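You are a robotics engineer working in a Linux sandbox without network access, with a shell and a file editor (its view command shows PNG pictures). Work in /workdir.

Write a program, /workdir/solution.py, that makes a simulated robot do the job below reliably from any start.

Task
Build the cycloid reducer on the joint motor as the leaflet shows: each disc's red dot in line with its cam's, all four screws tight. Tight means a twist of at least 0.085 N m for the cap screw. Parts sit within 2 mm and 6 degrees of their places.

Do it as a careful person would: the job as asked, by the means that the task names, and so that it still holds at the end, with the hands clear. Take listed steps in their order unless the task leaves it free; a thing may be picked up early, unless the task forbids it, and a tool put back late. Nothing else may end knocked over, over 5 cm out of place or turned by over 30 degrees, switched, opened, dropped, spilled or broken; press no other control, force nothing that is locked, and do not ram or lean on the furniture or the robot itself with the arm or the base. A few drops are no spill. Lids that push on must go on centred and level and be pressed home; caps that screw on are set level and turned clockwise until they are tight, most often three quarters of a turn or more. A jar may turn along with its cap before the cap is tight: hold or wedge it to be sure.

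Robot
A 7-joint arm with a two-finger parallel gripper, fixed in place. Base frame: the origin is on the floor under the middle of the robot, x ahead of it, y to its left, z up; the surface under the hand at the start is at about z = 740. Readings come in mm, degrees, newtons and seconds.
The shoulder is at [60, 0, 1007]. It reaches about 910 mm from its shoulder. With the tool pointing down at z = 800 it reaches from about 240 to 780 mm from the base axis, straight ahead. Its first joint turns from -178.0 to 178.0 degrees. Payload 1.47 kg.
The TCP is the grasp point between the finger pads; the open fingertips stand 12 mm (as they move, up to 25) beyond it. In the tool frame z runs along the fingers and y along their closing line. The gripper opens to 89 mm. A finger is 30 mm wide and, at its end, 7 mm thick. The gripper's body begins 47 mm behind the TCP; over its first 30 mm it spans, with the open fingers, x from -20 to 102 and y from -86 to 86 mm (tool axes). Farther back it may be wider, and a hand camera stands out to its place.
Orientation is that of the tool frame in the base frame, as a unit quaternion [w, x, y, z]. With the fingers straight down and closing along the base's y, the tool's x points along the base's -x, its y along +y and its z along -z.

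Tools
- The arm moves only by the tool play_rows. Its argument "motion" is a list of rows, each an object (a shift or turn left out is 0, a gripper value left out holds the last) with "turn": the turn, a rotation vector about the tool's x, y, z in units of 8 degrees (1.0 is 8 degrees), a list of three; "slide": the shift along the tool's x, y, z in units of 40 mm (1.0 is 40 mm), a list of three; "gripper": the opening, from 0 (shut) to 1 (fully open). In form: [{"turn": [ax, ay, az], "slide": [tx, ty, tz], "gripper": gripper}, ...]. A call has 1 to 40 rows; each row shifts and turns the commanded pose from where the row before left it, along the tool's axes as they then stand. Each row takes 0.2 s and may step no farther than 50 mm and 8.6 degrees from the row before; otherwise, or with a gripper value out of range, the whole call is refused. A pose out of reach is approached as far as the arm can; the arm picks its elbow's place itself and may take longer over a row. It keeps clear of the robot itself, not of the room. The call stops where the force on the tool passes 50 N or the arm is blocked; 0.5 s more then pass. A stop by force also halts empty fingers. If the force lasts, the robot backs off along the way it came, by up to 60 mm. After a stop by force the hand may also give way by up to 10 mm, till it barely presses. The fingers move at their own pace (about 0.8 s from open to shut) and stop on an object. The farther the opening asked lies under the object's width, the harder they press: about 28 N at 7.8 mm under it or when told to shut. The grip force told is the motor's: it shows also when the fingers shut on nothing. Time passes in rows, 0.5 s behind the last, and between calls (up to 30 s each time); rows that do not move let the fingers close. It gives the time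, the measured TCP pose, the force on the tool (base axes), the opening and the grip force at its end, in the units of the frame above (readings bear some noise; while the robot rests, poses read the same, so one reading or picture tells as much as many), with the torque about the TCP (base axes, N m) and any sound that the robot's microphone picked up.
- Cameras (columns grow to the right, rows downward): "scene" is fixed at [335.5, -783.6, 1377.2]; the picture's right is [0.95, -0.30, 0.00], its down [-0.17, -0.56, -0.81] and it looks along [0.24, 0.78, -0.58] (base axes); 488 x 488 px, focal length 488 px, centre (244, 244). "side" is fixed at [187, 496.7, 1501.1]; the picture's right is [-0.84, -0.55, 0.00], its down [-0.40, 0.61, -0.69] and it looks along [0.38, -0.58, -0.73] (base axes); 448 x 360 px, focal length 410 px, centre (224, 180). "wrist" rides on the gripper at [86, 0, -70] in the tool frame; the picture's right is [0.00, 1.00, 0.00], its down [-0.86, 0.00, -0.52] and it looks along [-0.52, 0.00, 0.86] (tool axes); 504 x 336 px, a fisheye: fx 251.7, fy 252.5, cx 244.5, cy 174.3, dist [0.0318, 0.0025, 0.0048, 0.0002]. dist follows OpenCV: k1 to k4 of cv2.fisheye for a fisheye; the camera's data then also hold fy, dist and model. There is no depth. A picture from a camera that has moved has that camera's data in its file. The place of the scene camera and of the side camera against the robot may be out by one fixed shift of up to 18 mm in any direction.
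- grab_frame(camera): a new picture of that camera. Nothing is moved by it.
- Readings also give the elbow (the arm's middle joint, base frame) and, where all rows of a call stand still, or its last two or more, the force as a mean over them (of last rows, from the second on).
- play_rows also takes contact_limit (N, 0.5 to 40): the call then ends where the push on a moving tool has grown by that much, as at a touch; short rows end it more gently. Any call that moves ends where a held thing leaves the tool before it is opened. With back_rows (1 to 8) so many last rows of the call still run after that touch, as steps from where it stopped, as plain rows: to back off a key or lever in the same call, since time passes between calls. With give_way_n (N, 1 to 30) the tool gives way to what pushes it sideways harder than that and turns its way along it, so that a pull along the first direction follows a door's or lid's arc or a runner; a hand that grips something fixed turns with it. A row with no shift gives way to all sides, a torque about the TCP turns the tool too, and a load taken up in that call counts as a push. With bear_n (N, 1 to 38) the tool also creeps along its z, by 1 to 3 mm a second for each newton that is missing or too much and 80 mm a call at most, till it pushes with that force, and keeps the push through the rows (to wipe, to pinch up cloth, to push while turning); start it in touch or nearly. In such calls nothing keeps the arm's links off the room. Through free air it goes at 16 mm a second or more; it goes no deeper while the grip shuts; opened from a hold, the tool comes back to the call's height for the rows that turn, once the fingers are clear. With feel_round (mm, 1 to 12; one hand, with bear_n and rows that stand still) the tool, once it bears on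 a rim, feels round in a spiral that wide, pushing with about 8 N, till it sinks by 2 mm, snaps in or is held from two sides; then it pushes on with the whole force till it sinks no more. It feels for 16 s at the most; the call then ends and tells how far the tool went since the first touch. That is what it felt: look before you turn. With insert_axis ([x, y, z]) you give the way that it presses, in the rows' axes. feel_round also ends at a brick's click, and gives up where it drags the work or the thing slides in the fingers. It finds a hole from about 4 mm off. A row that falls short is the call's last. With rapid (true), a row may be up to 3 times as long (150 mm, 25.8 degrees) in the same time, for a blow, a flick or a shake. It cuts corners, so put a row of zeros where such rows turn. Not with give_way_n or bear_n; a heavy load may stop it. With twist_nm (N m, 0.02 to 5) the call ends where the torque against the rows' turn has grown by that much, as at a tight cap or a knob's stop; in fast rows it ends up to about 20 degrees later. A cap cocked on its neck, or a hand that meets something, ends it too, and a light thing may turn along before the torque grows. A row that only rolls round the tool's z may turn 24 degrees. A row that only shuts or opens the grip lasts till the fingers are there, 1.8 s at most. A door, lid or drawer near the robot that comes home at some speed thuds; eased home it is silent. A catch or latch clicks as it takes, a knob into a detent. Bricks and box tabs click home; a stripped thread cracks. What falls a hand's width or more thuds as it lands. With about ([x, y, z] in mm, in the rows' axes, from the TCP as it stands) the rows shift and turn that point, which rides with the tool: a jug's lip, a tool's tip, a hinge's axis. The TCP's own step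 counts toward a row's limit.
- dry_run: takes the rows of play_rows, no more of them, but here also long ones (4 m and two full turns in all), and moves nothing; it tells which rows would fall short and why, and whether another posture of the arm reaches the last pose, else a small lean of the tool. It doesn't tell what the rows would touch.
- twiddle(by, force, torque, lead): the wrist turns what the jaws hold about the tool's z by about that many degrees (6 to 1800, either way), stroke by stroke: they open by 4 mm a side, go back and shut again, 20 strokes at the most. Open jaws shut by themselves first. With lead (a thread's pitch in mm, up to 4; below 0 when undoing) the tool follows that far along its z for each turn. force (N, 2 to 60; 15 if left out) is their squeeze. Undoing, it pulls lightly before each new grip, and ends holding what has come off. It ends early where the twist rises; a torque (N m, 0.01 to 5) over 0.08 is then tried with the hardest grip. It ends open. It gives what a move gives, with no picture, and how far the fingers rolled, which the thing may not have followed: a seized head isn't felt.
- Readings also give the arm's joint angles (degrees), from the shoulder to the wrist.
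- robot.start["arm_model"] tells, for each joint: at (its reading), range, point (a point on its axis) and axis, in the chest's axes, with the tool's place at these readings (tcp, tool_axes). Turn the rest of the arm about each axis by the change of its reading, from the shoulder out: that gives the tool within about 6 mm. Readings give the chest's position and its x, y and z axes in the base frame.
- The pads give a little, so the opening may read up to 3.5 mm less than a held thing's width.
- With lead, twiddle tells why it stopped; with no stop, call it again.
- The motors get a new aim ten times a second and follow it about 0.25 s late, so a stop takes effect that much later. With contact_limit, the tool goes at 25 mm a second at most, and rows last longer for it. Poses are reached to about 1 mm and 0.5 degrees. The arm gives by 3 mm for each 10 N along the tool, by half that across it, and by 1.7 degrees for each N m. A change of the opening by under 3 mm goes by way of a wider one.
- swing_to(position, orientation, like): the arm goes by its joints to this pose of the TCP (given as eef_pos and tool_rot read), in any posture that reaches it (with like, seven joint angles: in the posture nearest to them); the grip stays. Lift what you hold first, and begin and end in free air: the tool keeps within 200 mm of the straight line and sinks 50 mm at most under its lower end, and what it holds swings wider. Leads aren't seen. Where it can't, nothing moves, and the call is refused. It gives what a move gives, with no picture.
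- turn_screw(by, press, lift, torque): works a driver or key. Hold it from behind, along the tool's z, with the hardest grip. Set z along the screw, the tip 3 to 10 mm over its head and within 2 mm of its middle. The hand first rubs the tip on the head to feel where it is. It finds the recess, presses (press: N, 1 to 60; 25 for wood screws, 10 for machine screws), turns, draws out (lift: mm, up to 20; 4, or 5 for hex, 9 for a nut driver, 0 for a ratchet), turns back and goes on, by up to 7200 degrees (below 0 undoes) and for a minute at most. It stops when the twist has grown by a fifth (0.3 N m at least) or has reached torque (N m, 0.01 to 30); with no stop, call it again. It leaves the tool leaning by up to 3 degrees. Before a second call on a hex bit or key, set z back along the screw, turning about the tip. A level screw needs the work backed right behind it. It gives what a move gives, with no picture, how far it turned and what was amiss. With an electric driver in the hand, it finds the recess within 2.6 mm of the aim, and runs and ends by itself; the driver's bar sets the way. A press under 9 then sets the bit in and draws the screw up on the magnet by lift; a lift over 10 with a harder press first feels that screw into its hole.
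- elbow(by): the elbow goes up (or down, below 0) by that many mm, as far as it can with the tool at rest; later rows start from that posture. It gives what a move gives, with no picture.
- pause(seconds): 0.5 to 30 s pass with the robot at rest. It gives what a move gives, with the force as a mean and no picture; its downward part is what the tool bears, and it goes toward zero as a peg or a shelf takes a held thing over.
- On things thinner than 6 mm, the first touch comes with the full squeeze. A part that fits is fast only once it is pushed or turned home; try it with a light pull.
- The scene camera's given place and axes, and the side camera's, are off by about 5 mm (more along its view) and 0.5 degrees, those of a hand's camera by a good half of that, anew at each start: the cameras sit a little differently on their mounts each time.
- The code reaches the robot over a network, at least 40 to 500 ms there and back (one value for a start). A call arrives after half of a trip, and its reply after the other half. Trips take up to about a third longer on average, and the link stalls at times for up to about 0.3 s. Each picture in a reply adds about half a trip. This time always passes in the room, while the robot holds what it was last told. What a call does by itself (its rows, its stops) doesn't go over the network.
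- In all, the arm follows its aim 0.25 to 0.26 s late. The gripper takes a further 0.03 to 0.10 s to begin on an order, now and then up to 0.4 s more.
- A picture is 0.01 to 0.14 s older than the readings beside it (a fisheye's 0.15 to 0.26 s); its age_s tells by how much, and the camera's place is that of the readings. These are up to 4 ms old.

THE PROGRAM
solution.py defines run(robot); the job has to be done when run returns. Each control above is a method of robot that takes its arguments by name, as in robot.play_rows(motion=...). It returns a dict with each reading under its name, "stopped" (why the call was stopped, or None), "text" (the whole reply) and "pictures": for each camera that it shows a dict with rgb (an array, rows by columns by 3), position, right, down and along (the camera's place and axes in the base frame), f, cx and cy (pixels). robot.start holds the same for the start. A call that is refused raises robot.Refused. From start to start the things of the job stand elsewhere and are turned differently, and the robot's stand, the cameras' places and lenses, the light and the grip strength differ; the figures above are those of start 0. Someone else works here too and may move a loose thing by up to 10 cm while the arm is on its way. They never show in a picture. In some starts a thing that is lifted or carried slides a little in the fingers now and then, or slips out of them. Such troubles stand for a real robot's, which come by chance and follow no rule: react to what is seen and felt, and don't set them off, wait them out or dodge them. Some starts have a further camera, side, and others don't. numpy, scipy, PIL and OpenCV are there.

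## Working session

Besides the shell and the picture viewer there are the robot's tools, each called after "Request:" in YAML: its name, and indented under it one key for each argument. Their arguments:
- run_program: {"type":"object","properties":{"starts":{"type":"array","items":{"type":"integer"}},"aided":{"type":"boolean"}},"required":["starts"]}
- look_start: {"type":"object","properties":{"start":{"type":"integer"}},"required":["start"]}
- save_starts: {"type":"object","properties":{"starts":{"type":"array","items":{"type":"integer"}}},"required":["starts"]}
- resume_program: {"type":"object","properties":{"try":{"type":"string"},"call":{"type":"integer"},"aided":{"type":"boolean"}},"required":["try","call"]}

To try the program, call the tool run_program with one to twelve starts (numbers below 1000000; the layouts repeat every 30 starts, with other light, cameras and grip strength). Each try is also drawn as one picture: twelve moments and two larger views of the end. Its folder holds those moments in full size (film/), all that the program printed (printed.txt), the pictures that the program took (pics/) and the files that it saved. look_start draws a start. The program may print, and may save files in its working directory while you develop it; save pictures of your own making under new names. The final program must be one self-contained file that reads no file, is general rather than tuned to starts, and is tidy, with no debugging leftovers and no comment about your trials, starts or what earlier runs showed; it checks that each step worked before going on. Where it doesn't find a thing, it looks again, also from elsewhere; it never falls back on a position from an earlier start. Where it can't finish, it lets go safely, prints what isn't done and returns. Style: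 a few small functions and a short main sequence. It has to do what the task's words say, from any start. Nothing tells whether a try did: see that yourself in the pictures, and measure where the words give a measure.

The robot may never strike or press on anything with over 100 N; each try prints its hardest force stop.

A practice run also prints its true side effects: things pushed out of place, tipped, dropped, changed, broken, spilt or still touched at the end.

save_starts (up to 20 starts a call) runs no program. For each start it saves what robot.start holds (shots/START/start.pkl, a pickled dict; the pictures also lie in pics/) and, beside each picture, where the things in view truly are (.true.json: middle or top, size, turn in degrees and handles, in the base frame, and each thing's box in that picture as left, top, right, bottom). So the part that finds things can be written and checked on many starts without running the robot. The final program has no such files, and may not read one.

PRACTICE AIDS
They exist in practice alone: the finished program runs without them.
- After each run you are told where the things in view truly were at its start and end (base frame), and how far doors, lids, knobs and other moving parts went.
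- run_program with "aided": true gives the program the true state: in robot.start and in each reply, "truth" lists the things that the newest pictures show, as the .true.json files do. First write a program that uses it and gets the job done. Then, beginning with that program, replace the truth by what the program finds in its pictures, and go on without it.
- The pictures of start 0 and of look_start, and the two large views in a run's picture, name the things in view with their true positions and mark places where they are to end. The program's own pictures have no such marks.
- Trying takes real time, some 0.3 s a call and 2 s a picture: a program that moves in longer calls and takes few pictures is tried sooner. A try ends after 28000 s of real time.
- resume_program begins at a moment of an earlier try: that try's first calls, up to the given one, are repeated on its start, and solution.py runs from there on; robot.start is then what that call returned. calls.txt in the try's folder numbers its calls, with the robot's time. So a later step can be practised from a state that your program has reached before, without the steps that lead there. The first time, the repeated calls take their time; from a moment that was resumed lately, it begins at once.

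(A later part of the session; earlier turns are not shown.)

```bash
cd /workdir && cat mk.sh && wc -l src/*.py && cat src/a.py src/b.py
```

```text
cd /workdir; cat src/a.py src/b.py src/c.py src/d.py src/s.py src/t.py src/e.py > clean.py
if [ "$1" = clean ]; then cp clean.py solution.py; else cat clean.py src/dev.py > solution.py; fi
python3 -m py_compile solution.py && wc -l clean.py
  133 src/a.py
  206 src/b.py
  101 src/c.py
  101 src/d.py
   81 src/dev.py
  274 src/e.py
   65 src/s.py
  187 src/t.py
 1148 total
"""Builds the cycloid reducer on the joint motor. Lengths are in mm, angles in degrees."""
from collections import namedtuple
from contextlib import suppress
from itertools import product

import cv2
import numpy as np
from scipy.ndimage import map_coordinates
from scipy.optimize import least_squares
from scipy.spatial.transform import Rotation

TABLE, PLATE, CLEAR = 740.0, 802.0, 868.0       # heights: table top, motor plate, above everything
SHOULDER = np.array([60.0, 0.0, 1007.0])
CAMERA = np.array([86.0, 0.0, -70.0])           # in the tool frame
UP = np.array([0.0, 0.0, 1.0])
CELL = 1.5                                      # of the plans of the table
LEVELS = np.arange(TABLE, CLEAR + 10, 3)        # at which dropped parts are looked for
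TILTS = (-42, 60)                               # beyond these the camera or the wrist meets the table
SLANTS = ((0, 0), (0, 9), (0, -9), (15, -12), (25, -12), (35, -12), (48, -12), (60, -12))   # tilt, place on the pads

# rim: radius and height of a round edge; width, tips: the grip and its height; period: the part's symmetry;
# body: cylinders (radius, from, to); waists: (height, width) of the grips on it when it has tipped over
Kind = namedtuple('Kind', 'name count radius height rim width tips period body waists')
COVER = Kind('cover', 1, 58, 54, (20.3, 53.5), 52, 45.5, 90, ((52, 0, 43), (26, 43, 54)), ((50, 52),))
FLANGE = Kind('flange', 1, 25, 55, (25, 30.5), 24, 38, 90, ((25, 19, 31), (12, 31, 55)), ((25, 50), (45, 24)))
BEARING = Kind('bearing', 1, 20, 10, (17.6, 9.5), 40, 3.5, 1, ((20, 0, 10),), ((5, 40),))
BRASS = Kind('brass cam', 1, 10, 10, (10, 9.5), 20, 2, 360, ((10, 0, 10),), ((5, 20),))
BLACK = BRASS._replace(name='black cam')
DISC = Kind('disc', 2, 31, 10, (10.3, 10.3), 59.3, 2, 360, ((29, 0, 10),), ((5, 59.3),))
ROLLER = Kind('roller', 8, 6, 44, (5.7, 43.5), 12, 33, 180, ((6, 0, 44),), ((35, 12), (22, 12)))
SCREW = Kind('screw', 4, 5, 56, (4.5, 55.5), 10, 48, 1, ((3, 0, 50), (5, 50, 56)), ((53, 10), (28, 6)))
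LYING_ROLLER = ROLLER._replace(radius=22)

Part = namedtuple('Part', 'kind xy z turn lean score')      # its middle; a leaning one's foot points along turn
Pose = namedtuple('Pose', 'tcp heading tilt')
Grasp = namedtuple('Grasp', 'cost pose opening part use rest')  # use: fit, stand or lay; rest: tilt to set it down
Hold = namedtuple('Hold', 'kind width rims turn use rest')  # rims: in the tool frame; turn: from the hand's heading
Seat = namedtuple('Seat', 'kind xy turn entry foot')


class Mishap(Exception):
    """A step went wrong in a way that another attempt may mend."""


class Stuck(Exception):
    """The job can't go on."""


# ---------------------------------------------------------------- geometry

def unit(angle):
    return np.stack([np.cos(np.radians(angle)), np.sin(np.radians(angle))], -1)


def bearing_of(vector):
    return np.degrees(np.arctan2(vector[1], vector[0]))


def wrap(angle, period=360):
    return (angle + period / 2) % period - period / 2


def azimuth(point):
    return bearing_of(point[:2] - SHOULDER[:2])


def apart(points, point):
    return np.linalg.norm(points[..., :2] - point[:2], axis=-1)


def at(xy, z):
    xy = np.asarray(xy, float)
    return np.concatenate([xy[..., :2], np.broadcast_to(z, xy.shape[:-1])[..., None]], -1)


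def around(count, start=0.0):
    return unit(start + np.arange(count) * 360 / count)


def hand_axes(heading, tilt=0.0):
    """Fingers down, the camera's side towards heading, the fingers tilted to that side."""
    return Rotation.from_euler('ZYX', [heading, -tilt, 180], degrees=True).as_matrix()


def eye_pose(eye, heading, tilt):
    return Pose(eye - hand_axes(heading, tilt) @ CAMERA, heading, tilt)


def raised(pose, rise):
    return pose._replace(tcp=pose.tcp + rise * UP)


def standing(kind, xy, foot, turn=0.0, score=np.inf):
    return Part(kind, xy, foot + kind.height / 2, turn, 0.0, score)


def rims(part):
    """The middles of a part's foot and top, then points round its edges."""
    kind = part.kind
    points = [at((0, 0), 0), at((0, 0), kind.height),
              *(at(radius * around(12), end) for radius, *ends in kind.body for end in ends)]
    return at(part.xy, part.z) + (kind.height / 2 * UP - np.vstack(points)) @ hand_axes(part.turn, part.lean).T


def finger_reach(opening):
    """How far the fingertips stand beyond the TCP."""
    return np.sqrt(56.7 ** 2 - ((opening - 17) / 2) ** 2) - 31.7


def hand_points(opening):
    """Points on the undersides of the fingers, the gripper, its camera and the wrist."""
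    side, tip = opening / 2, finger_reach(opening)
    faces = [(-15, 15, side, side + 7, tip), (-15, 15, side, side + 13, tip - 15), (-15, 15, side, side + 18, tip - 35),
             (-8, 8, side, side + 32, tip - 52), (-8, 8, side, side + 45, tip - 68), (-22, 22, 0, 50, -47),
             (-37, 37, 0, 50, -62), (76, 112, 0, 15, -58), (-57, 0, 0, 18, -77), (-55, 55, 0, 55, -125)]
    return np.array([(x, sign * y, z) for x0, x1, y0, y1, z in faces for sign in (-1, 1)
                     for x in np.linspace(x0, x1, 5) for y in np.linspace(y0, y1, 3)])


def overreach(pose):
    """1 where the pose is too far for the arm, -1 where it is too near, else 0."""
    down = hand_axes(pose.heading, pose.tilt)[:, 2]
    wrist = pose.tcp - 246.8 * down - SHOULDER
    span = np.hypot(wrist @ down, np.linalg.norm(np.cross(wrist, down)) - 76)
    return int(span > 628) - int(span < 170)


def within_reach(pose):
    while overreach(pose):
        pose = pose._replace(tcp=pose.tcp - 2 * overreach(pose) * at(unit(azimuth(pose.tcp)), 0))
    return pose


# ---------------------------------------------------------------- pictures

class View:
    """A picture with its camera; mount is the camera's small turn and shift on its seat."""

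    def __init__(self, picture, mount, opening=None, pose=None):
        self.picture, self.mount, self.opening, self.pose = picture, mount, opening, pose
        self.clear = picture['rgb'].max(2) > 0
        if opening is not None:
            row, column = np.indices(self.clear.shape)
            aside = abs(column - picture['cx'])
            self.clear &= (row < 190) | (row < 315) & ((aside < 0.9 * opening) | (aside > opening + row - 165))

    def place(self):
        axes = np.column_stack([self.picture[name] for name in ('right', 'down', 'along')])
        turn = Rotation.from_rotvec(self.mount[:3], degrees=True).as_matrix()
        return self.picture['position'] + axes @ self.mount[3:], axes @ turn

    def project(self, points):
        lens, (eye, axes) = self.picture, self.place()
        x, y, z = np.moveaxis((points - eye) @ axes, -1, 0)
        scale = 1 / np.maximum(z, 1e-3)
        if 'dist' in lens:
            off_axis = np.hypot(x, y) + 1e-9
            angle = np.arctan2(off_axis, z)
            scale = angle * np.polyval([*lens['dist'][::-1], 1], angle ** 2) / off_axis
        return np.stack([lens['f'] * x * scale + lens['cx'],
                         lens.get('fy', lens['f']) * y * scale + lens['cy']], -1)

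    def mask(self, points):
        """Takes the part of the picture that these points span out of sight."""
        hull = cv2.convexHull(np.int32(self.project(points)))
        self.clear = cv2.fillConvexPoly(np.uint8(self.clear), hull, 0) > 0

    def sample(self, points):
        """The colours at a table of points, and which of them are in sight."""
        pixels = np.float32(self.project(points))
        colour = cv2.remap(np.float32(self.picture['rgb']), pixels, None, cv2.INTER_CUBIC, None, cv2.BORDER_REPLICATE)
        return colour.clip(0), cv2.remap(np.uint8(self.clear), pixels, None, cv2.INTER_NEAREST) > 0


def tones(colour):
    """Brightness, warmth (red over blue) and redness (against yellow), as logarithms."""
    red, green, blue = np.moveaxis(np.log(np.float32(colour) + 8), -1, 0)
    return np.array([(red + green + blue) / 3, red - blue, red - 2 * green + blue])


def grid(middle, half, step=CELL):
    line = np.arange(-half, half + step / 2, step)
    return np.stack(np.meshgrid(middle[0] + line, middle[1] + line), -1)


def disc(outer, inner=-1.0):
    distance = np.linalg.norm(grid((0, 0), np.ceil(outer / CELL) * CELL), axis=2)
    return np.uint8((distance <= outer) & (distance > inner))


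def ring(plan, outer, inner=-1.0):
    """Mean of a plan over a ring round each cell."""
    kernel = disc(outer, inner)
    return cv2.filter2D(np.float32(plan), -1, kernel / kernel.sum())


def opened(mask, radius):
    """The mask without what is narrower than a disc."""
    return np.uint8(depth(depth(mask) <= radius) <= radius) & np.uint8(mask)


def largest(mask):
    """The largest patch of a mask."""
    _, patches, sizes, _ = cv2.connectedComponentsWithStats(mask)
    return np.uint8(patches == np.r_[0, sizes[1:, -1]].argmax()) & mask


def depth(mask):
    """How far each cell lies inside a mask."""
    return CELL * cv2.distanceTransform(np.uint8(mask), cv2.DIST_L2, cv2.DIST_MASK_PRECISE)


def beside(plan, offsets):
    """The values of a plan at these offsets from each cell."""
    return np.array([cv2.warpAffine(plan, np.float32([[1, 0, -x], [0, 1, -y]]), plan.shape[::-1],
                                    borderMode=cv2.BORDER_REPLICATE) for x, y in np.array(offsets) / CELL])


def blend(views, cells, z, score=lambda *planes: np.array(planes), doubt=1e-4):
    """Mean over the views of a score of their tones at height z; views from straight above count most."""
    total, weight = 0, doubt
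    for view in views:
        eye = view.place()[0]
        colour, seen = view.sample(at(cells, z))
        share = seen * np.exp(-2 * ((cells - eye[:2]) ** 2).sum(2) / (eye[2] - z) ** 2)
        total, weight = total + share * score(*tones(colour)), weight + share
    return np.float32(total / weight)


def edge_offsets(view, middle, z, radius, span):
    """In 36 directions, how far outside a level circle the sharpest edge lies."""
    offsets = np.arange(-span - 0.3, span + 0.35, 0.1)
    colour = np.sqrt(view.sample(at(middle + (radius + offsets[:, None]) * around(36)[:, None], z))[0] + 10)
    vivid = cv2.GaussianBlur(2 * colour - colour.mean(2, keepdims=True), (0, 1), 3)
    return offsets[3 + np.linalg.norm(np.gradient(vivid, axis=1), axis=2)[:, 3:-3].argmax(1)]


def fit_circle(view, middle, z, radius, reach=1.5):
    """Middle of a level round edge near the one given."""
    for span in (reach, 1.0, 1.0):
        edge = edge_offsets(view, middle, z, radius, span)
        fit = least_squares(lambda q: around(36) @ q[:2] + q[2] - edge, np.zeros(3), loss='cauchy', f_scale=0.3)
        middle = middle + fit.x[:2]
    return middle


def roundness(view, middle, z, radius):
    """The share of a level circle along which there is an edge."""
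    edge = edge_offsets(view, middle, z, radius, 3.0)
    return max(np.mean(abs(edge - offset) < 0.45) for offset in np.arange(-1, 1.1, 0.25))


def find_circle(view, middle, z, radius):
    """Middle of a level round edge that may lie some mm off."""
    fits = [fit_circle(view, start, z, radius, 2.5) for start in (middle, *(middle + 3.5 * around(6)))]
    return max(fits, key=lambda xy: roundness(view, xy, z, radius))


def fit_holes(view, middle, turn, z, circle, radius):
    """Middle and turn of four holes on a circle."""
    for reach in (2.0, 1.0):
        holes = np.array([fit_circle(view, hole, z, radius, reach) for hole in middle + circle * around(4, turn)])
        middle = holes.mean(0)
        turn += np.mean(wrap(bearing_of((holes - middle).T) - turn, 90))
    return middle, turn


def dot_bearing(view, middle, z, radius):
    """The way from middle to a red dot about that far from it."""
    cells = grid(middle, radius + 4, 0.25)
    red, green, _ = np.moveaxis(cv2.GaussianBlur(view.sample(at(cells, z))[0], (0, 0), 2), 2, 0)
    redness = red - green
    band = abs(apart(cells, middle) - radius) < 1.5
    near = apart(cells, cells[band][redness[band].argmax()]) < 4
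    weight = (redness[near] - (redness[band].max() + np.median(redness[band])) / 2).clip(0)
    return bearing_of(weight @ cells[near] / weight.sum() - middle)


# ---------------------------------------------------------------- the motor

def table_direction(view):
    """Azimuth of the middle of the blue table top."""
    light, warm, _ = tones(view.picture['rgb'])
    white = np.median(warm[light > np.percentile(light, 75)])
    angles = np.arange(-150.0, 150.0)
    colour, seen = view.sample(at(SHOULDER[:2] + np.arange(330, 830, 5)[:, None, None] * unit(angles), TABLE))
    blue = seen & (tones(colour)[1] < white - 0.12)
    return np.percentile(angles[np.nonzero(blue)[1]], [3, 97]).mean()


def hole_pattern(dark, count, radius):
    """Per cell, the score and turn of a ring of dark holes with light between them."""
    turns = np.linspace(0, 360 / count, 12, endpoint=False)
    scores = np.array([np.sort(beside(dark, radius * around(count, turn)), 0)[:count // 3].mean(0)
                       - beside(dark, radius * around(count, turn + 180 / count)).mean(0) for turn in turns])
    return scores.max(0), turns[scores.argmax(0)]


def pits(light, warm, red):
    return cv2.morphologyEx(ring(light, 3), cv2.MORPH_BLACKHAT, disc(9)).clip(0, 0.25)


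def find_plate(views, cells):
    """Middle of the eight holes in the motor's plate, the way to its red dot, and a score."""
    score, turn = hole_pattern(blend(views, cells, PLATE, pits, 0.1), 8, 35)
    best = np.unravel_index(score.argmax(), score.shape)
    ways = turn[best] + np.arange(0, 360, 45)
    rim = cells[best] + np.arange(41, 47)[:, None, None] * unit(np.ravel(ways[:, None] + np.arange(-4, 5)))
    return cells[best], ways[blend(views, rim, PLATE)[2].max(0).argmax() // 9], score.max()


def plate_holes(middle, turn):
    """Roller holes, then screw holes."""
    return middle + np.vstack([35 * around(8, turn), 53.03 * around(4, turn + 45)])


def calibrate(views, middle, turn):
    """Fits the plate's place and the hand camera's mount (shared by the views) to the plate's holes."""
    mount, radii, z = views[0].mount, [6.9] * 8 + [3.6] * 4, PLATE - 0.7
    state = np.r_[mount, middle, turn]

    def misfit(q):
        mount[:] = q[:6]
        holes = at(plate_holes(q[6:8], q[8])[:count], z)
        errors = [view.project(holes) - found for view, found in zip(views, pixels)]
        return np.r_[np.ravel(errors) / 0.3, q[:3] / 0.3, q[3:6] / 3]

    for count, reach in ((8, 2.5), (12, 1.5), (12, 1.0)):
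        pixels = []
        for view in views:
            holes = plate_holes(state[6:8], state[8])[:count]
            if count == 8:
                holes += find_plate([view], grid(middle, 60))[0] - middle
            found = [fit_circle(view, hole, z, radius, reach) for hole, radius in zip(holes, radii)]
            pixels.append(view.project(at(found, z)))
        state = least_squares(misfit, state, loss='soft_l1').x
    return state[6:8], state[8], 0.3 * np.median(abs(misfit(state)))
```

```bash
cd /workdir && cat src/c.py src/d.py
```

```text
# ---------------------------------------------------------------- the arm

class Arm:
    """The robot's calls, with the last readings and what the hand holds."""

    def __init__(self, robot):
        self.robot, self.mount, self.hold = robot, np.zeros(6), None
        self.read(robot.start)

    def read(self, reply):
        w, x, y, z = reply['tool_rot']
        self.reply, self.tcp, self.width = reply, np.array(reply['eef_pos'], float), reply['grip_width']
        self.axes = Rotation.from_quat([x, y, z, w]).as_matrix()
        self.heading = bearing_of(self.axes[:2, 1]) + 90
        self.tilt = np.degrees(np.arctan2(self.axes[2, 0], -self.axes[2, 2]))
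        return reply['stopped']

    def play(self, rows, **options):
        stopped = self.read(self.robot.play_rows(motion=rows, **options))
        if self.hold and (self.width < self.hold.width - 3 or 'left the tool' in (stopped or '')):
            name, self.hold = self.hold.kind.name, None
            self.play([{}] * 4)
            raise Mishap(f'the {name} slipped out of the fingers')
        return stopped

    def move(self, pose, opening=None, step=45, rest=0, **options):
        """Goes in a straight line, rolling the way that keeps the last joint in its range."""
        tcp, heading, tilt = within_reach(pose)
        rolled = azimuth(self.tcp) - self.reply['joint angles'][6]
        first = rolled + wrap(self.heading - rolled)
        last = azimuth(tcp) + wrap(heading - azimuth(tcp))
        way = tcp - self.tcp
        count = int(max(np.linalg.norm(way) / step, np.hypot(last - first, tilt - self.tilt) / 7.5)) + 1
        rows, axes = [], self.axes
        for share in np.arange(1, count + 1) / count:
            after = hand_axes(first + share * (last - first), self.tilt + share * (tilt - self.tilt))
            rows.append({'slide': (way @ axes / count / 40).tolist(),
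                         'turn': (Rotation.from_matrix(axes.T @ after).as_rotvec(degrees=True) / 8).tolist()})
            axes = after
        if opening is not None:
            rows[0]['gripper'] = float(np.clip(opening / 89, 0, 1))
        rows += [{}] * rest
        return any(self.play(rows[i:i + 40], **options) for i in range(0, len(rows), 40))

    def lift(self, rise, **options):
        return self.move(Pose(self.tcp + rise * UP, self.heading, self.tilt), **options)

    def travel(self, pose, opening=None, **options):
        """Goes to a pose by a way above everything on the table."""
        if abs(self.reply['joint angles'][2]) > 70 and not self.hold:
            self.unwind(azimuth(self.tcp))
        height = CLEAR + 26
        if self.hold:
            hanging = np.vstack([self.hold.rims @ axes.T for axes in (self.axes, hand_axes(0, pose.tilt))])
            height = max(height, CLEAR - hanging[:, 2].min())
        if self.tcp[2] < height - 5:
            self.lift(height - self.tcp[2])
        if pose.tcp[2] < height - 5:
            self.move(pose._replace(tcp=at(pose.tcp, height)), opening)
        if self.move(pose, opening, **options):
            raise Mishap('the hand met something on its way')

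    def settle(self, pose):
        """Takes out the error that a move leaves."""
        for gain in (1, 1 / 2, 1 / 3, 1 / 4):
            self.move(pose._replace(tcp=self.tcp + gain * (pose.tcp - self.tcp)))
            if apart(self.tcp, pose.tcp) < 0.35:
                break

    def lower(self, pose, margin, step=4, limit=5):
        """Feels its way down to a pose, centring that far above it; tells whether it touched."""
        if self.move(raised(pose, margin), step=5, contact_limit=5):
            return True
        self.settle(raised(pose, margin))
        return self.move(pose, step=step, contact_limit=limit)

    def grip(self, opening):
        self.hold = None
        self.play([{'gripper': max(opening, 0) / 89}])

    def twiddle(self, by, force=20, torque=0.1):
        """Turns a screw with the fingers; tells whether the twist rose to that torque."""
        self.hold = None
        return 'torque asked for' in (self.read(self.robot.twiddle(by=by, force=force, torque=torque, lead=0.3)) or '')

    def unwind(self, way):
        """Takes the posture with the elbow up and the camera outwards, well above the table."""
        self.lift(max(0, 1000 - self.tcp[2]))
        x, y, z, w = Rotation.from_matrix(hand_axes(way)).as_quat().tolist()
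        place = at(SHOULDER[:2] + 400 * unit(way), 1030).tolist()
        self.read(self.robot.swing_to(position=place, orientation=[w, x, y, z], like=[way, 0, 0, 110, 0, 70, 0]))

    def look(self):
        picture = self.robot.grab_frame(camera='wrist')['pictures']['wrist']
        return View(picture, self.mount, self.width, Pose(self.tcp, self.heading, self.tilt))

    def look_from(self, pose, opening=89):
        self.travel(pose, opening, rest=2)
        return self.look()


# ---------------------------------------------------------------- finding the parts

def bare_table(table):
    return lambda light, warm, red: (abs(warm - table[1] + 0.205) < 0.295) & (light > table[0] - 1)


def pale_spots(table):
    def score(light, warm, red):
        pale = ring(warm + light / 2, 2)
        steel = (ring(abs(red - table[2] - 0.05), 4.5) < 0.12) & (ring(light, 4) > table[0] - 0.35)
        return (steel * (ring(pale, 4.5) - np.sort(beside(pale, 9.5 * around(12)), 0)[-4])).clip(-0.05, 0.18)
    return score


def dark_spots(light, warm, red):
    return (np.sort(beside(light, 9 * around(12)), 0)[4] - ring(light, 4)).clip(0, 1)


def bars(plan, bare):
    """Per cell, the score and the way of a bright bar like a roller on the bare table."""
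    turns, scores = np.arange(0, 180, 7.5), []
    for turn in turns:
        sides = 10 * around(2, turn + 90)
        ridge = np.minimum(plan - beside(plan, sides).max(0), beside(bare, sides).min(0))
        along = beside(ridge, np.outer([*np.linspace(-17, 17, 5), -30, 30], unit(turn)))
        scores.append(np.sort(along[:5], 0)[:2].mean(0) - along[5:].max(0).clip(0))
    return np.max(scores, 0), turns[np.argmax(scores, 0)]


def likeness(views, cells, table, bare):
    """For each kind, how much each cell looks like the middle of one (1 is just enough); the lying rollers' ways."""
    light, warm, red = blend(views, cells, TABLE + 10)
    flange_warm, collar_light = blend(views, cells, TABLE + 31)[1], blend(views, cells, TABLE + 54)[0]
    holes = hole_pattern(-ring(light, 3), 4, 18.4)[0]
    pale_bars, ways = bars(ring(warm + light / 2, 3), bare)
    spots = blend(views, cells, TABLE + 44, pale_spots(table), 0.1)
    return ways, {
        COVER: (ring(collar_light, 40, 23) - ring(collar_light, 19)) / 0.7,
        FLANGE: (ring(flange_warm, 34, 28) - ring(flange_warm, 24)) / 0.35,
        BEARING: (ring(red, 18, 14) - np.maximum(ring(red, 10), ring(red, 26, 22))) / 0.15,
        BRASS: np.minimum(ring(red, 18, 13) - ring(red, 9), ring(warm, 9) - ring(warm, 18, 13)) / 0.08,
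        BLACK: np.minimum(ring(light, 17, 13) - ring(light, 9), 6 * (ring(red, 9, 3) - ring(red, 17, 12))) / 0.42,
        DISC: np.minimum(holes, 3 * (ring(warm, 27, 12) - ring(warm, 38, 33))) / 0.24,
        LYING_ROLLER: pale_bars / 0.22,
        ROLLER: (ring(spots, 3) - 0.7 * ring(beside(spots, 15 * around(24)).max(0).clip(0), 2)) / 0.04,
        SCREW: blend(views, cells, TABLE + 60, dark_spots, 0.1) / 0.55}


def scan(views, cells, table, room):
    """The loose parts in sight where there is room for them, and how surely each cell is bare table."""
    bare = blend(views, cells, TABLE + 4, bare_table(table), 0.1)
    sight = depth(blend(views, cells, TABLE + 30, lambda *_: 1.0, 0.1) > 0.4)
    ways, scores = likeness(views, cells, table, bare)
    parts = []
    for kind, score in scores.items():
        score = score * (sight > kind.radius + 8)
        if kind is not SCREW:
            score *= ring(bare, kind.radius + 15, kind.radius + 3) > 0.25
        for _ in range(kind.count + 3 * (kind.count > 2)):
            score *= room > min(0.7 * kind.radius, 15)
            best = np.unravel_index(score.argmax(), score.shape)
            if score[best] < 1:
                break
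            parts.append(Part(ROLLER, cells[best], TABLE + 6, ways[best], 90, score[best]) if kind is LYING_ROLLER
                         else standing(kind, cells[best], TABLE + 4 * (kind is SCREW), score=score[best]))
            room = np.minimum(room, apart(cells, cells[best]) - kind.radius)
    return parts, bare


def measure(view, kind, xy, foot):
    """Middle and turn of a part that stands at about xy."""
    z, turn = foot + kind.rim[1], 0.0
    xy = find_circle(view, xy, z, kind.rim[0])
    if kind in (BRASS, BLACK):
        turn = dot_bearing(view, xy, z, 6.4)
    elif kind is DISC:
        xy, turn = fit_holes(view, xy, dot_bearing(view, xy, z, 22) + 45, z, 18.4, 4.8)
        turn -= 45
    elif kind is COVER:
        light = tones(view.sample(at(xy + 53 * around(360).reshape(4, 90, 2), z - 10))[0])[0].sum(0)
        xy, turn = fit_holes(view, xy, np.argmin(light + np.roll(light, 2) + np.roll(light, -2)), z - 10, 53, 3.6)
        turn -= 45
    return xy, turn


def pin_turn(view, foot, heading):
    """Turn of a held flange, from the pins that show past its rim against the table."""
    cells = grid(foot, 30, 0.3)
    light, warm, _ = tones(view.sample(at(cells, foot[2] + 1))[0])
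    ahead = (cells - foot[:2]) @ unit(heading) > 5
    beyond = ahead & (abs(apart(cells, foot) - 25) < 3)
    light, warm = light - np.median(light[beyond]), warm - np.median(warm[beyond])
    shown = ahead & (cv2.erode(np.uint8(warm > -0.15), np.ones((5, 5))) > 0)
    cells, odd = cells[shown], (abs(light) + abs(warm))[shown].clip(0, 0.15)

    def score(turn):
        gap = np.min([apart(cells, pin) for pin in foot[:2] + 18.4 * around(4, turn + 45)], 0)
        return (odd[gap < 2.5] - odd[abs(gap - 4.5) < 1.5].mean()).sum() / np.sqrt((gap < 2.5).sum() + 30)
    return max(np.arange(0, 90, 0.5), key=score)
```

```bash
cd /workdir && cat src/s.py src/t.py
```

```text
# ---------------------------------------------------------------- finding a part that has fallen

def novelty(kind, new, old, table):
    """How surely each point has changed, and to the colour of this kind of part."""
    shift = new - old
    shift -= np.median(shift.reshape(3, -1), 1)[:, None]
    light, warm, _ = new - table[:, None]
    if kind in (BLACK, SCREW, COVER):
        return np.minimum(-shift[0] / 0.3 - 0.3, -light / 0.2 - 1.5).clip(0, 1)
    hue = -warm / 0.15 - 1 if kind is FLANGE else warm / 0.06 - 0.5
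    return np.minimum(np.linalg.norm(shift.T / [0.25, 0.1, 0.1], axis=1) - 0.3, hue).clip(0, 1)


def changes(kind, pairs, cells, table):
    """Per level and cell, how far the pairs of later and earlier views agree that such a part has come there."""
    plane, total = TABLE + 35, np.zeros((len(LEVELS), *cells.shape[:2], 2), np.float32)
    for new, old in pairs:
        (colour, seen), (before, known) = new.sample(at(cells, plane)), old.sample(at(cells, plane))
        eye, seen = new.place()[0], seen & known
        share = np.exp(-(apart(cells[seen], eye) / (eye[2] - plane)) ** 2)
        plan, under = np.zeros_like(total[0]), (eye[:2] - cells[0, 0]) / CELL
        plan[seen] = np.c_[share * novelty(kind, tones(colour[seen]), tones(before[seen]), table), share]
        for level, z in zip(total, LEVELS):
            scale = (eye[2] - z) / (eye[2] - plane)
            level += cv2.warpAffine(plan, np.c_[scale * np.eye(2), (1 - scale) * under], plan.shape[1::-1])
    return total[..., 0] / (total[..., 1] + 0.2)


def probes(kind, random):
    """Points just inside and just outside a part's surface, in its own frame."""
    points = random.uniform(-1, 1, (20000, 3)) * [kind.radius + 6, kind.radius + 6, kind.height / 2 + 6]
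    out, up = np.hypot(*points.T[:2]), kind.height / 2 - points[:, 2]
    beyond = np.min([np.max([out - radius, low - up, up - high], 0) for radius, low, high in kind.body], 0)
    return points[(beyond > -4) & (beyond < -0.5)][:200], points[(beyond > 1.5) & (beyond < 5.5)][:300]


def fit_stray(kind, volume, cells, ceiling):
    """The place and lean of a part that best explain the changes, by a random search that narrows."""
    random = np.random.default_rng(0)
    inside, outside = probes(kind, random)
    corner, steps = at(cells[0, 0], TABLE), np.array([CELL, CELL, LEVELS[1] - LEVELS[0]])

    def read(plan, points):
        return map_coordinates(plan, ((points - corner) / steps).T[plan.ndim - 1::-1], order=1, mode='nearest')

    def score(states):
        axes = Rotation.from_euler('ZYX', states[:, 3:] @ [[1, 0, 0], [0, -1, 0]] + [0, 0, 180], degrees=True)
        within, without = (states[:, None, :3] + points @ axes.inv().as_matrix() for points in (inside, outside))
        low = within[..., 2].min(1) - 1
        afloat = np.maximum(TABLE - low, low - read(ceiling, states[:, :3]))
        return read(volume, within).mean(0) - read(volume, without).mean(0) - afloat.clip(0) / 50

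    weight = (volume.astype(float) ** 4 * (LEVELS[:, None, None] < ceiling + kind.radius + 20)).ravel() + 1e-12
    seeds = np.unravel_index(random.choice(len(weight), 8000, p=weight / weight.sum()), volume.shape)
    states = np.c_[corner + np.transpose(seeds[::-1]) * steps, random.uniform(0, 1, (8000, 2)) * [360, 180]]
    for spread in np.geomspace(8, 0.3, 16):
        best = states[np.argsort(score(states))[-int(5 + 25 * spread):]]
        states = np.vstack([best, random.choice(best, 1500) + random.normal(0, spread, (1500, 5)) * [1, 1, 1, 3, 3]])
    x, y, z, turn, lean = best[-1]
    lean = wrap(lean, 180 * len(kind.body))
    turn, lean = wrap(turn + 180 * (lean < 0)), abs(lean)
    level_rod = kind in (ROLLER, SCREW) and abs(lean - 89) < 8
    return Part(kind, np.array([x, y]), z, turn, 89 if level_rod else lean, score(best)[-1])


# ---------------------------------------------------------------- the bench

class Bench:
    """What is known of the table: the motor, the heights of the fixed things, the parts, earlier pictures."""

    def __init__(self, arm):
        self.arm, self.sweeps, self.socket, self.built, self.motor_views = arm, 0, None, [], []
        self.way = table_direction(View(arm.robot.start['pictures']['scene'], np.zeros(6)))
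        self.cells = grid(SHOULDER[:2] + 520 * unit(self.way), 560)
        self.table_views = self.find_motor()
        self.table = np.median(blend(self.table_views, grid(self.motor, 150, 5), TABLE).reshape(3, -1), 1)
        self.map_table(self.table_views)
        self.first_parts = list(self.parts)
        for view in self.table_views:
            view.mask(np.vstack([at(self.motor + 66 * around(12), z) for z in (PLATE, CLEAR - 8)]))

    def sweep(self):
        """Pictures of the whole table, each time from other places."""
        shift, self.sweeps = (0, -8, 8, -4, 4)[self.sweeps % 5], self.sweeps + 1
        self.arm.unwind(self.way)
        return [self.arm.look_from(Pose(at(SHOULDER[:2] + (radius + 3 * shift) * unit(way), 940), way, tilt), 0)
                for radius, tilt, first, count in ((305, 8, -58, 6), (455, 15, 50, 6), (600, 28, -42, 7))
                for way in self.way + shift + np.linspace(first, -first, count)]

    def find_motor(self):
        """Finds the motor's plate, and tunes the hand camera on it."""
        for _ in range(3):
            views = self.sweep()
            middle, turn, score = find_plate(views, self.cells)
            if score < 0.1:
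                continue
            close = []
            for heading, ahead, aside, z, tilt in (
                    (0, 0, 0, 1040, 15), (0, 0, 70, 970, 15), (0, 60, 0, 960, 0), (0, 0, -70, 970, 15),
                    (110, 15, 60, 970, 12), (110, 15, -50, 970, 12), (-110, 15, 50, 970, 12), (-110, 15, -60, 970, 12)):
                heading += azimuth(middle)
                eye = at(middle + ahead * unit(heading) + aside * unit(heading + 90), z)
                self.arm.move(eye_pose(eye, heading, tilt), 89, rest=2)
                close.append(self.arm.look())
            self.motor, self.turn, misfit = calibrate(close, *find_plate(close[:1], grid(middle, 70))[:2])
            if misfit < 0.5:
                return views
        raise Stuck('the motor was not found')

    def room(self, cells):
        return np.minimum(apart(cells, self.motor) - 56, 870 - apart(cells, SHOULDER))

    def map_table(self, views):
        """Maps the table top and the heights of the racks, the leaflet, the key and the motor; lists the parts."""
        parts, bare = scan(views, self.cells, self.table, self.room(self.cells))
        open_table = largest(opened(bare > 0.3, 8))
        self.top = cv2.fillConvexPoly(0 * open_table, cv2.convexHull(cv2.findNonZero(open_table)), 1) > 0
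        far = apart(self.cells, SHOULDER) > apart(self.motor, SHOULDER) + 60
        leaflet = largest(opened((open_table == 0) & far, 30))
        orange = blend(views, self.cells, 855, lambda light, warm, red: warm > self.table[1] + 0.5, 0.02) > 0.4
        key = largest(opened(orange & (depth(self.top) > 60), 5))
        self.usable = (depth(leaflet == 0) > 6) & (depth(~self.top) < 8)
        self.parts = [part for part in parts if self.usable[self.index(part.xy)]]
        fixed = (bare < 0.3) & self.top
        for part in self.parts:
            fixed &= (part.kind is SCREW) | (apart(self.cells, part.xy) > apart(rims(part), part.xy).max() + 3)
        fixed = opened(fixed, 5)
        off_motor = abs((self.cells - self.motor) @ around(4, self.turn).T).max(2)
        self.heights = TABLE + np.max([
            np.where(off_motor < 70, 8, 25) * fixed, 1.5 * depth(leaflet), 125 * cv2.dilate(key, disc(10)),
            *(32 * fixed * (apart(self.cells, part.xy) < 35) for part in self.parts if part.kind is SCREW),
            (PLATE - TABLE) * (off_motor < 47), 92 * (off_motor < 6)], 0)

    def chart(self, views, cells, room=np.inf):
        """The parts that these views show."""
        parts = scan(views, cells, self.table, np.minimum(self.room(cells), room))[0]
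        return [part for part in parts if self.usable[self.index(part.xy)]]

    def index(self, points):
        """The rows and columns of the cells under these points."""
        steps = np.rint((points[..., 1::-1] - self.cells[0, 0, ::-1]) / CELL)
        return tuple(steps.astype(int).clip(0, len(self.cells) - 1).T)

    def forget(self, part):
        self.parts = [other for other in self.parts if other is not part]

    def relief(self):
        """The heights with the loose and the built-in parts."""
        heights = self.heights
        for part in self.parts + self.built:
            reach = apart(rims(part), part.xy).max() if part.lean else part.kind.radius
            heights = np.maximum(heights, rims(part)[:, 2].max() * (apart(self.cells, part.xy) < reach))
        return heights

    def safest(self, choices):
        """Of some (cost, pose, opening, ...), the best that the arm reaches with the hand clear of everything."""
        heights, blur = self.relief(), np.vstack([radius * around(8, 15 * radius) for radius in (2, 4, 7)])

        def total(choice):
            cost, pose, opening = choice[:3]
            roll = abs(wrap(pose.heading - azimuth(pose.tcp)))
            if overreach(pose) or overreach(raised(pose, 50)) or roll > 140:
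                return np.inf
            points = pose.tcp + hand_points(opening) @ hand_axes(pose.heading, pose.tilt).T
            hits = (heights[self.index(points[:, None, :2] + blur)] > np.maximum(points[:, 2] - 1, TABLE)).mean(0)
            return cost + roll / 3000 + hits.max() + hits.sum() / 50

        best = min(choices, key=total, default=None)
        if best is None or total(best) == np.inf:
            raise Mishap('a part is out of reach')
        return best

    def free_spot(self, near):
        """A bare place in easy reach."""
        room = depth(self.top & (self.relief() == TABLE))
        worth = room.clip(0, 90) - apart(self.cells, near) / 20 - abs(apart(self.cells, SHOULDER) - 500).clip(110)
        return self.cells[np.unravel_index(worth.argmax(), worth.shape)]

    def look_round(self, xy):
        """Brings the list of parts up to date round a place."""
        way, tilt = azimuth(xy), np.interp(apart(xy, SHOULDER), (400, 750), (12, 25))
        views = [self.arm.look_from(eye_pose(at(xy + aside * unit(way + 90), 1000), way, tilt)) for aside in (50, -50)]
        cells = grid(xy, 150)
        found = self.chart(views, cells, 80 - apart(cells, xy))
        self.parts = found + [old for old in self.parts if all(apart(old.xy, new.xy) > 10 for new in found)
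                              and (apart(old.xy, xy) > 60 or old.kind in (ROLLER, SCREW) and not old.lean)]

    def look_down(self, xy, top):
        """A picture from straight above a place, from as low as is safe."""
        choices = [(z / 2000 + tilt / 1000 + apart(pose.tcp, within_reach(pose).tcp) / 200, within_reach(pose), 89)
                   for z in (max(top + 135, 915), 950, 1000) for tilt in (12, 25) for turn in (0, -50, 50, -100, 100)
                   for pose in [eye_pose(at(xy, z), azimuth(xy) + turn, tilt)]]
        return self.arm.look_from(self.safest(choices)[1])

    def examine(self, part):
        """The part as measured from close by, or None if it doesn't stand there."""
        if part.lean:
            return part
        kind, foot = part.kind, part.z - part.kind.height / 2
        view = self.look_down(part.xy, foot + kind.height)
        xy, turn = measure(view, kind, part.xy, foot)
        self.forget(part)
        if roundness(view, xy, foot + kind.rim[1], kind.rim[0]) > 0.4:
            self.parts.append(part._replace(xy=xy, turn=turn))
            return self.parts[-1]

    def find(self, kind):
        """A part of this kind, as just seen and measured."""
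        def known():
            return [part for part in self.parts if part.kind is kind]

        for again in (False, True):
            if again:
                self.parts = self.chart(self.sweep(), self.cells)
            for _ in range(6):
                if not known():
                    break
                guess = max(known(), key=lambda part: part.score).xy
                self.look_round(guess)
                part = min(known(), key=lambda part: apart(part.xy, guess), default=None)
                if part and apart(part.xy, guess) < 25 and (part := self.examine(part)):
                    return part
        raise Mishap(f'no {kind.name} was found')

    def note_motor(self):
        """Pictures of the motor as it is now, to compare later ones with."""
        way = azimuth(self.motor)
        self.motor_views = [self.arm.look_from(eye_pose(at(self.motor + 100 * unit(way + side), 1000), way, tilt))
                            for side, tilt in ((60, 12), (-60, 12), (180, 30))]

    def search(self, kind):
        """Takes the earlier pictures anew; gives a part of this kind that has come to lie amiss, if there is one."""
        self.arm.unwind(self.way)
        before = self.table_views + self.motor_views
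        views = [self.arm.look_from(view.pose, view.opening) for view in before]
        self.parts = self.chart(views, self.cells)

        def moved():
            return [part for part in self.parts if not part.lean
                    and all(apart(part.xy, first.xy) > 8 for first in self.first_parts if first.kind is part.kind)]

        for part in moved():
            self.examine(part)
        ceiling = cv2.dilate(np.float32(self.relief()), disc(15)) * self.usable
        for part in moved():
            ceiling *= apart(self.cells, part.xy) > part.kind.radius + 2
        stray = fit_stray(kind, changes(kind, zip(views, before), self.cells, self.table), self.cells, ceiling)
        if stray.score > 0.22:
            self.parts = [part for part in self.parts if part.kind is not kind or apart(part.xy, stray.xy) > 12]
            return stray
```

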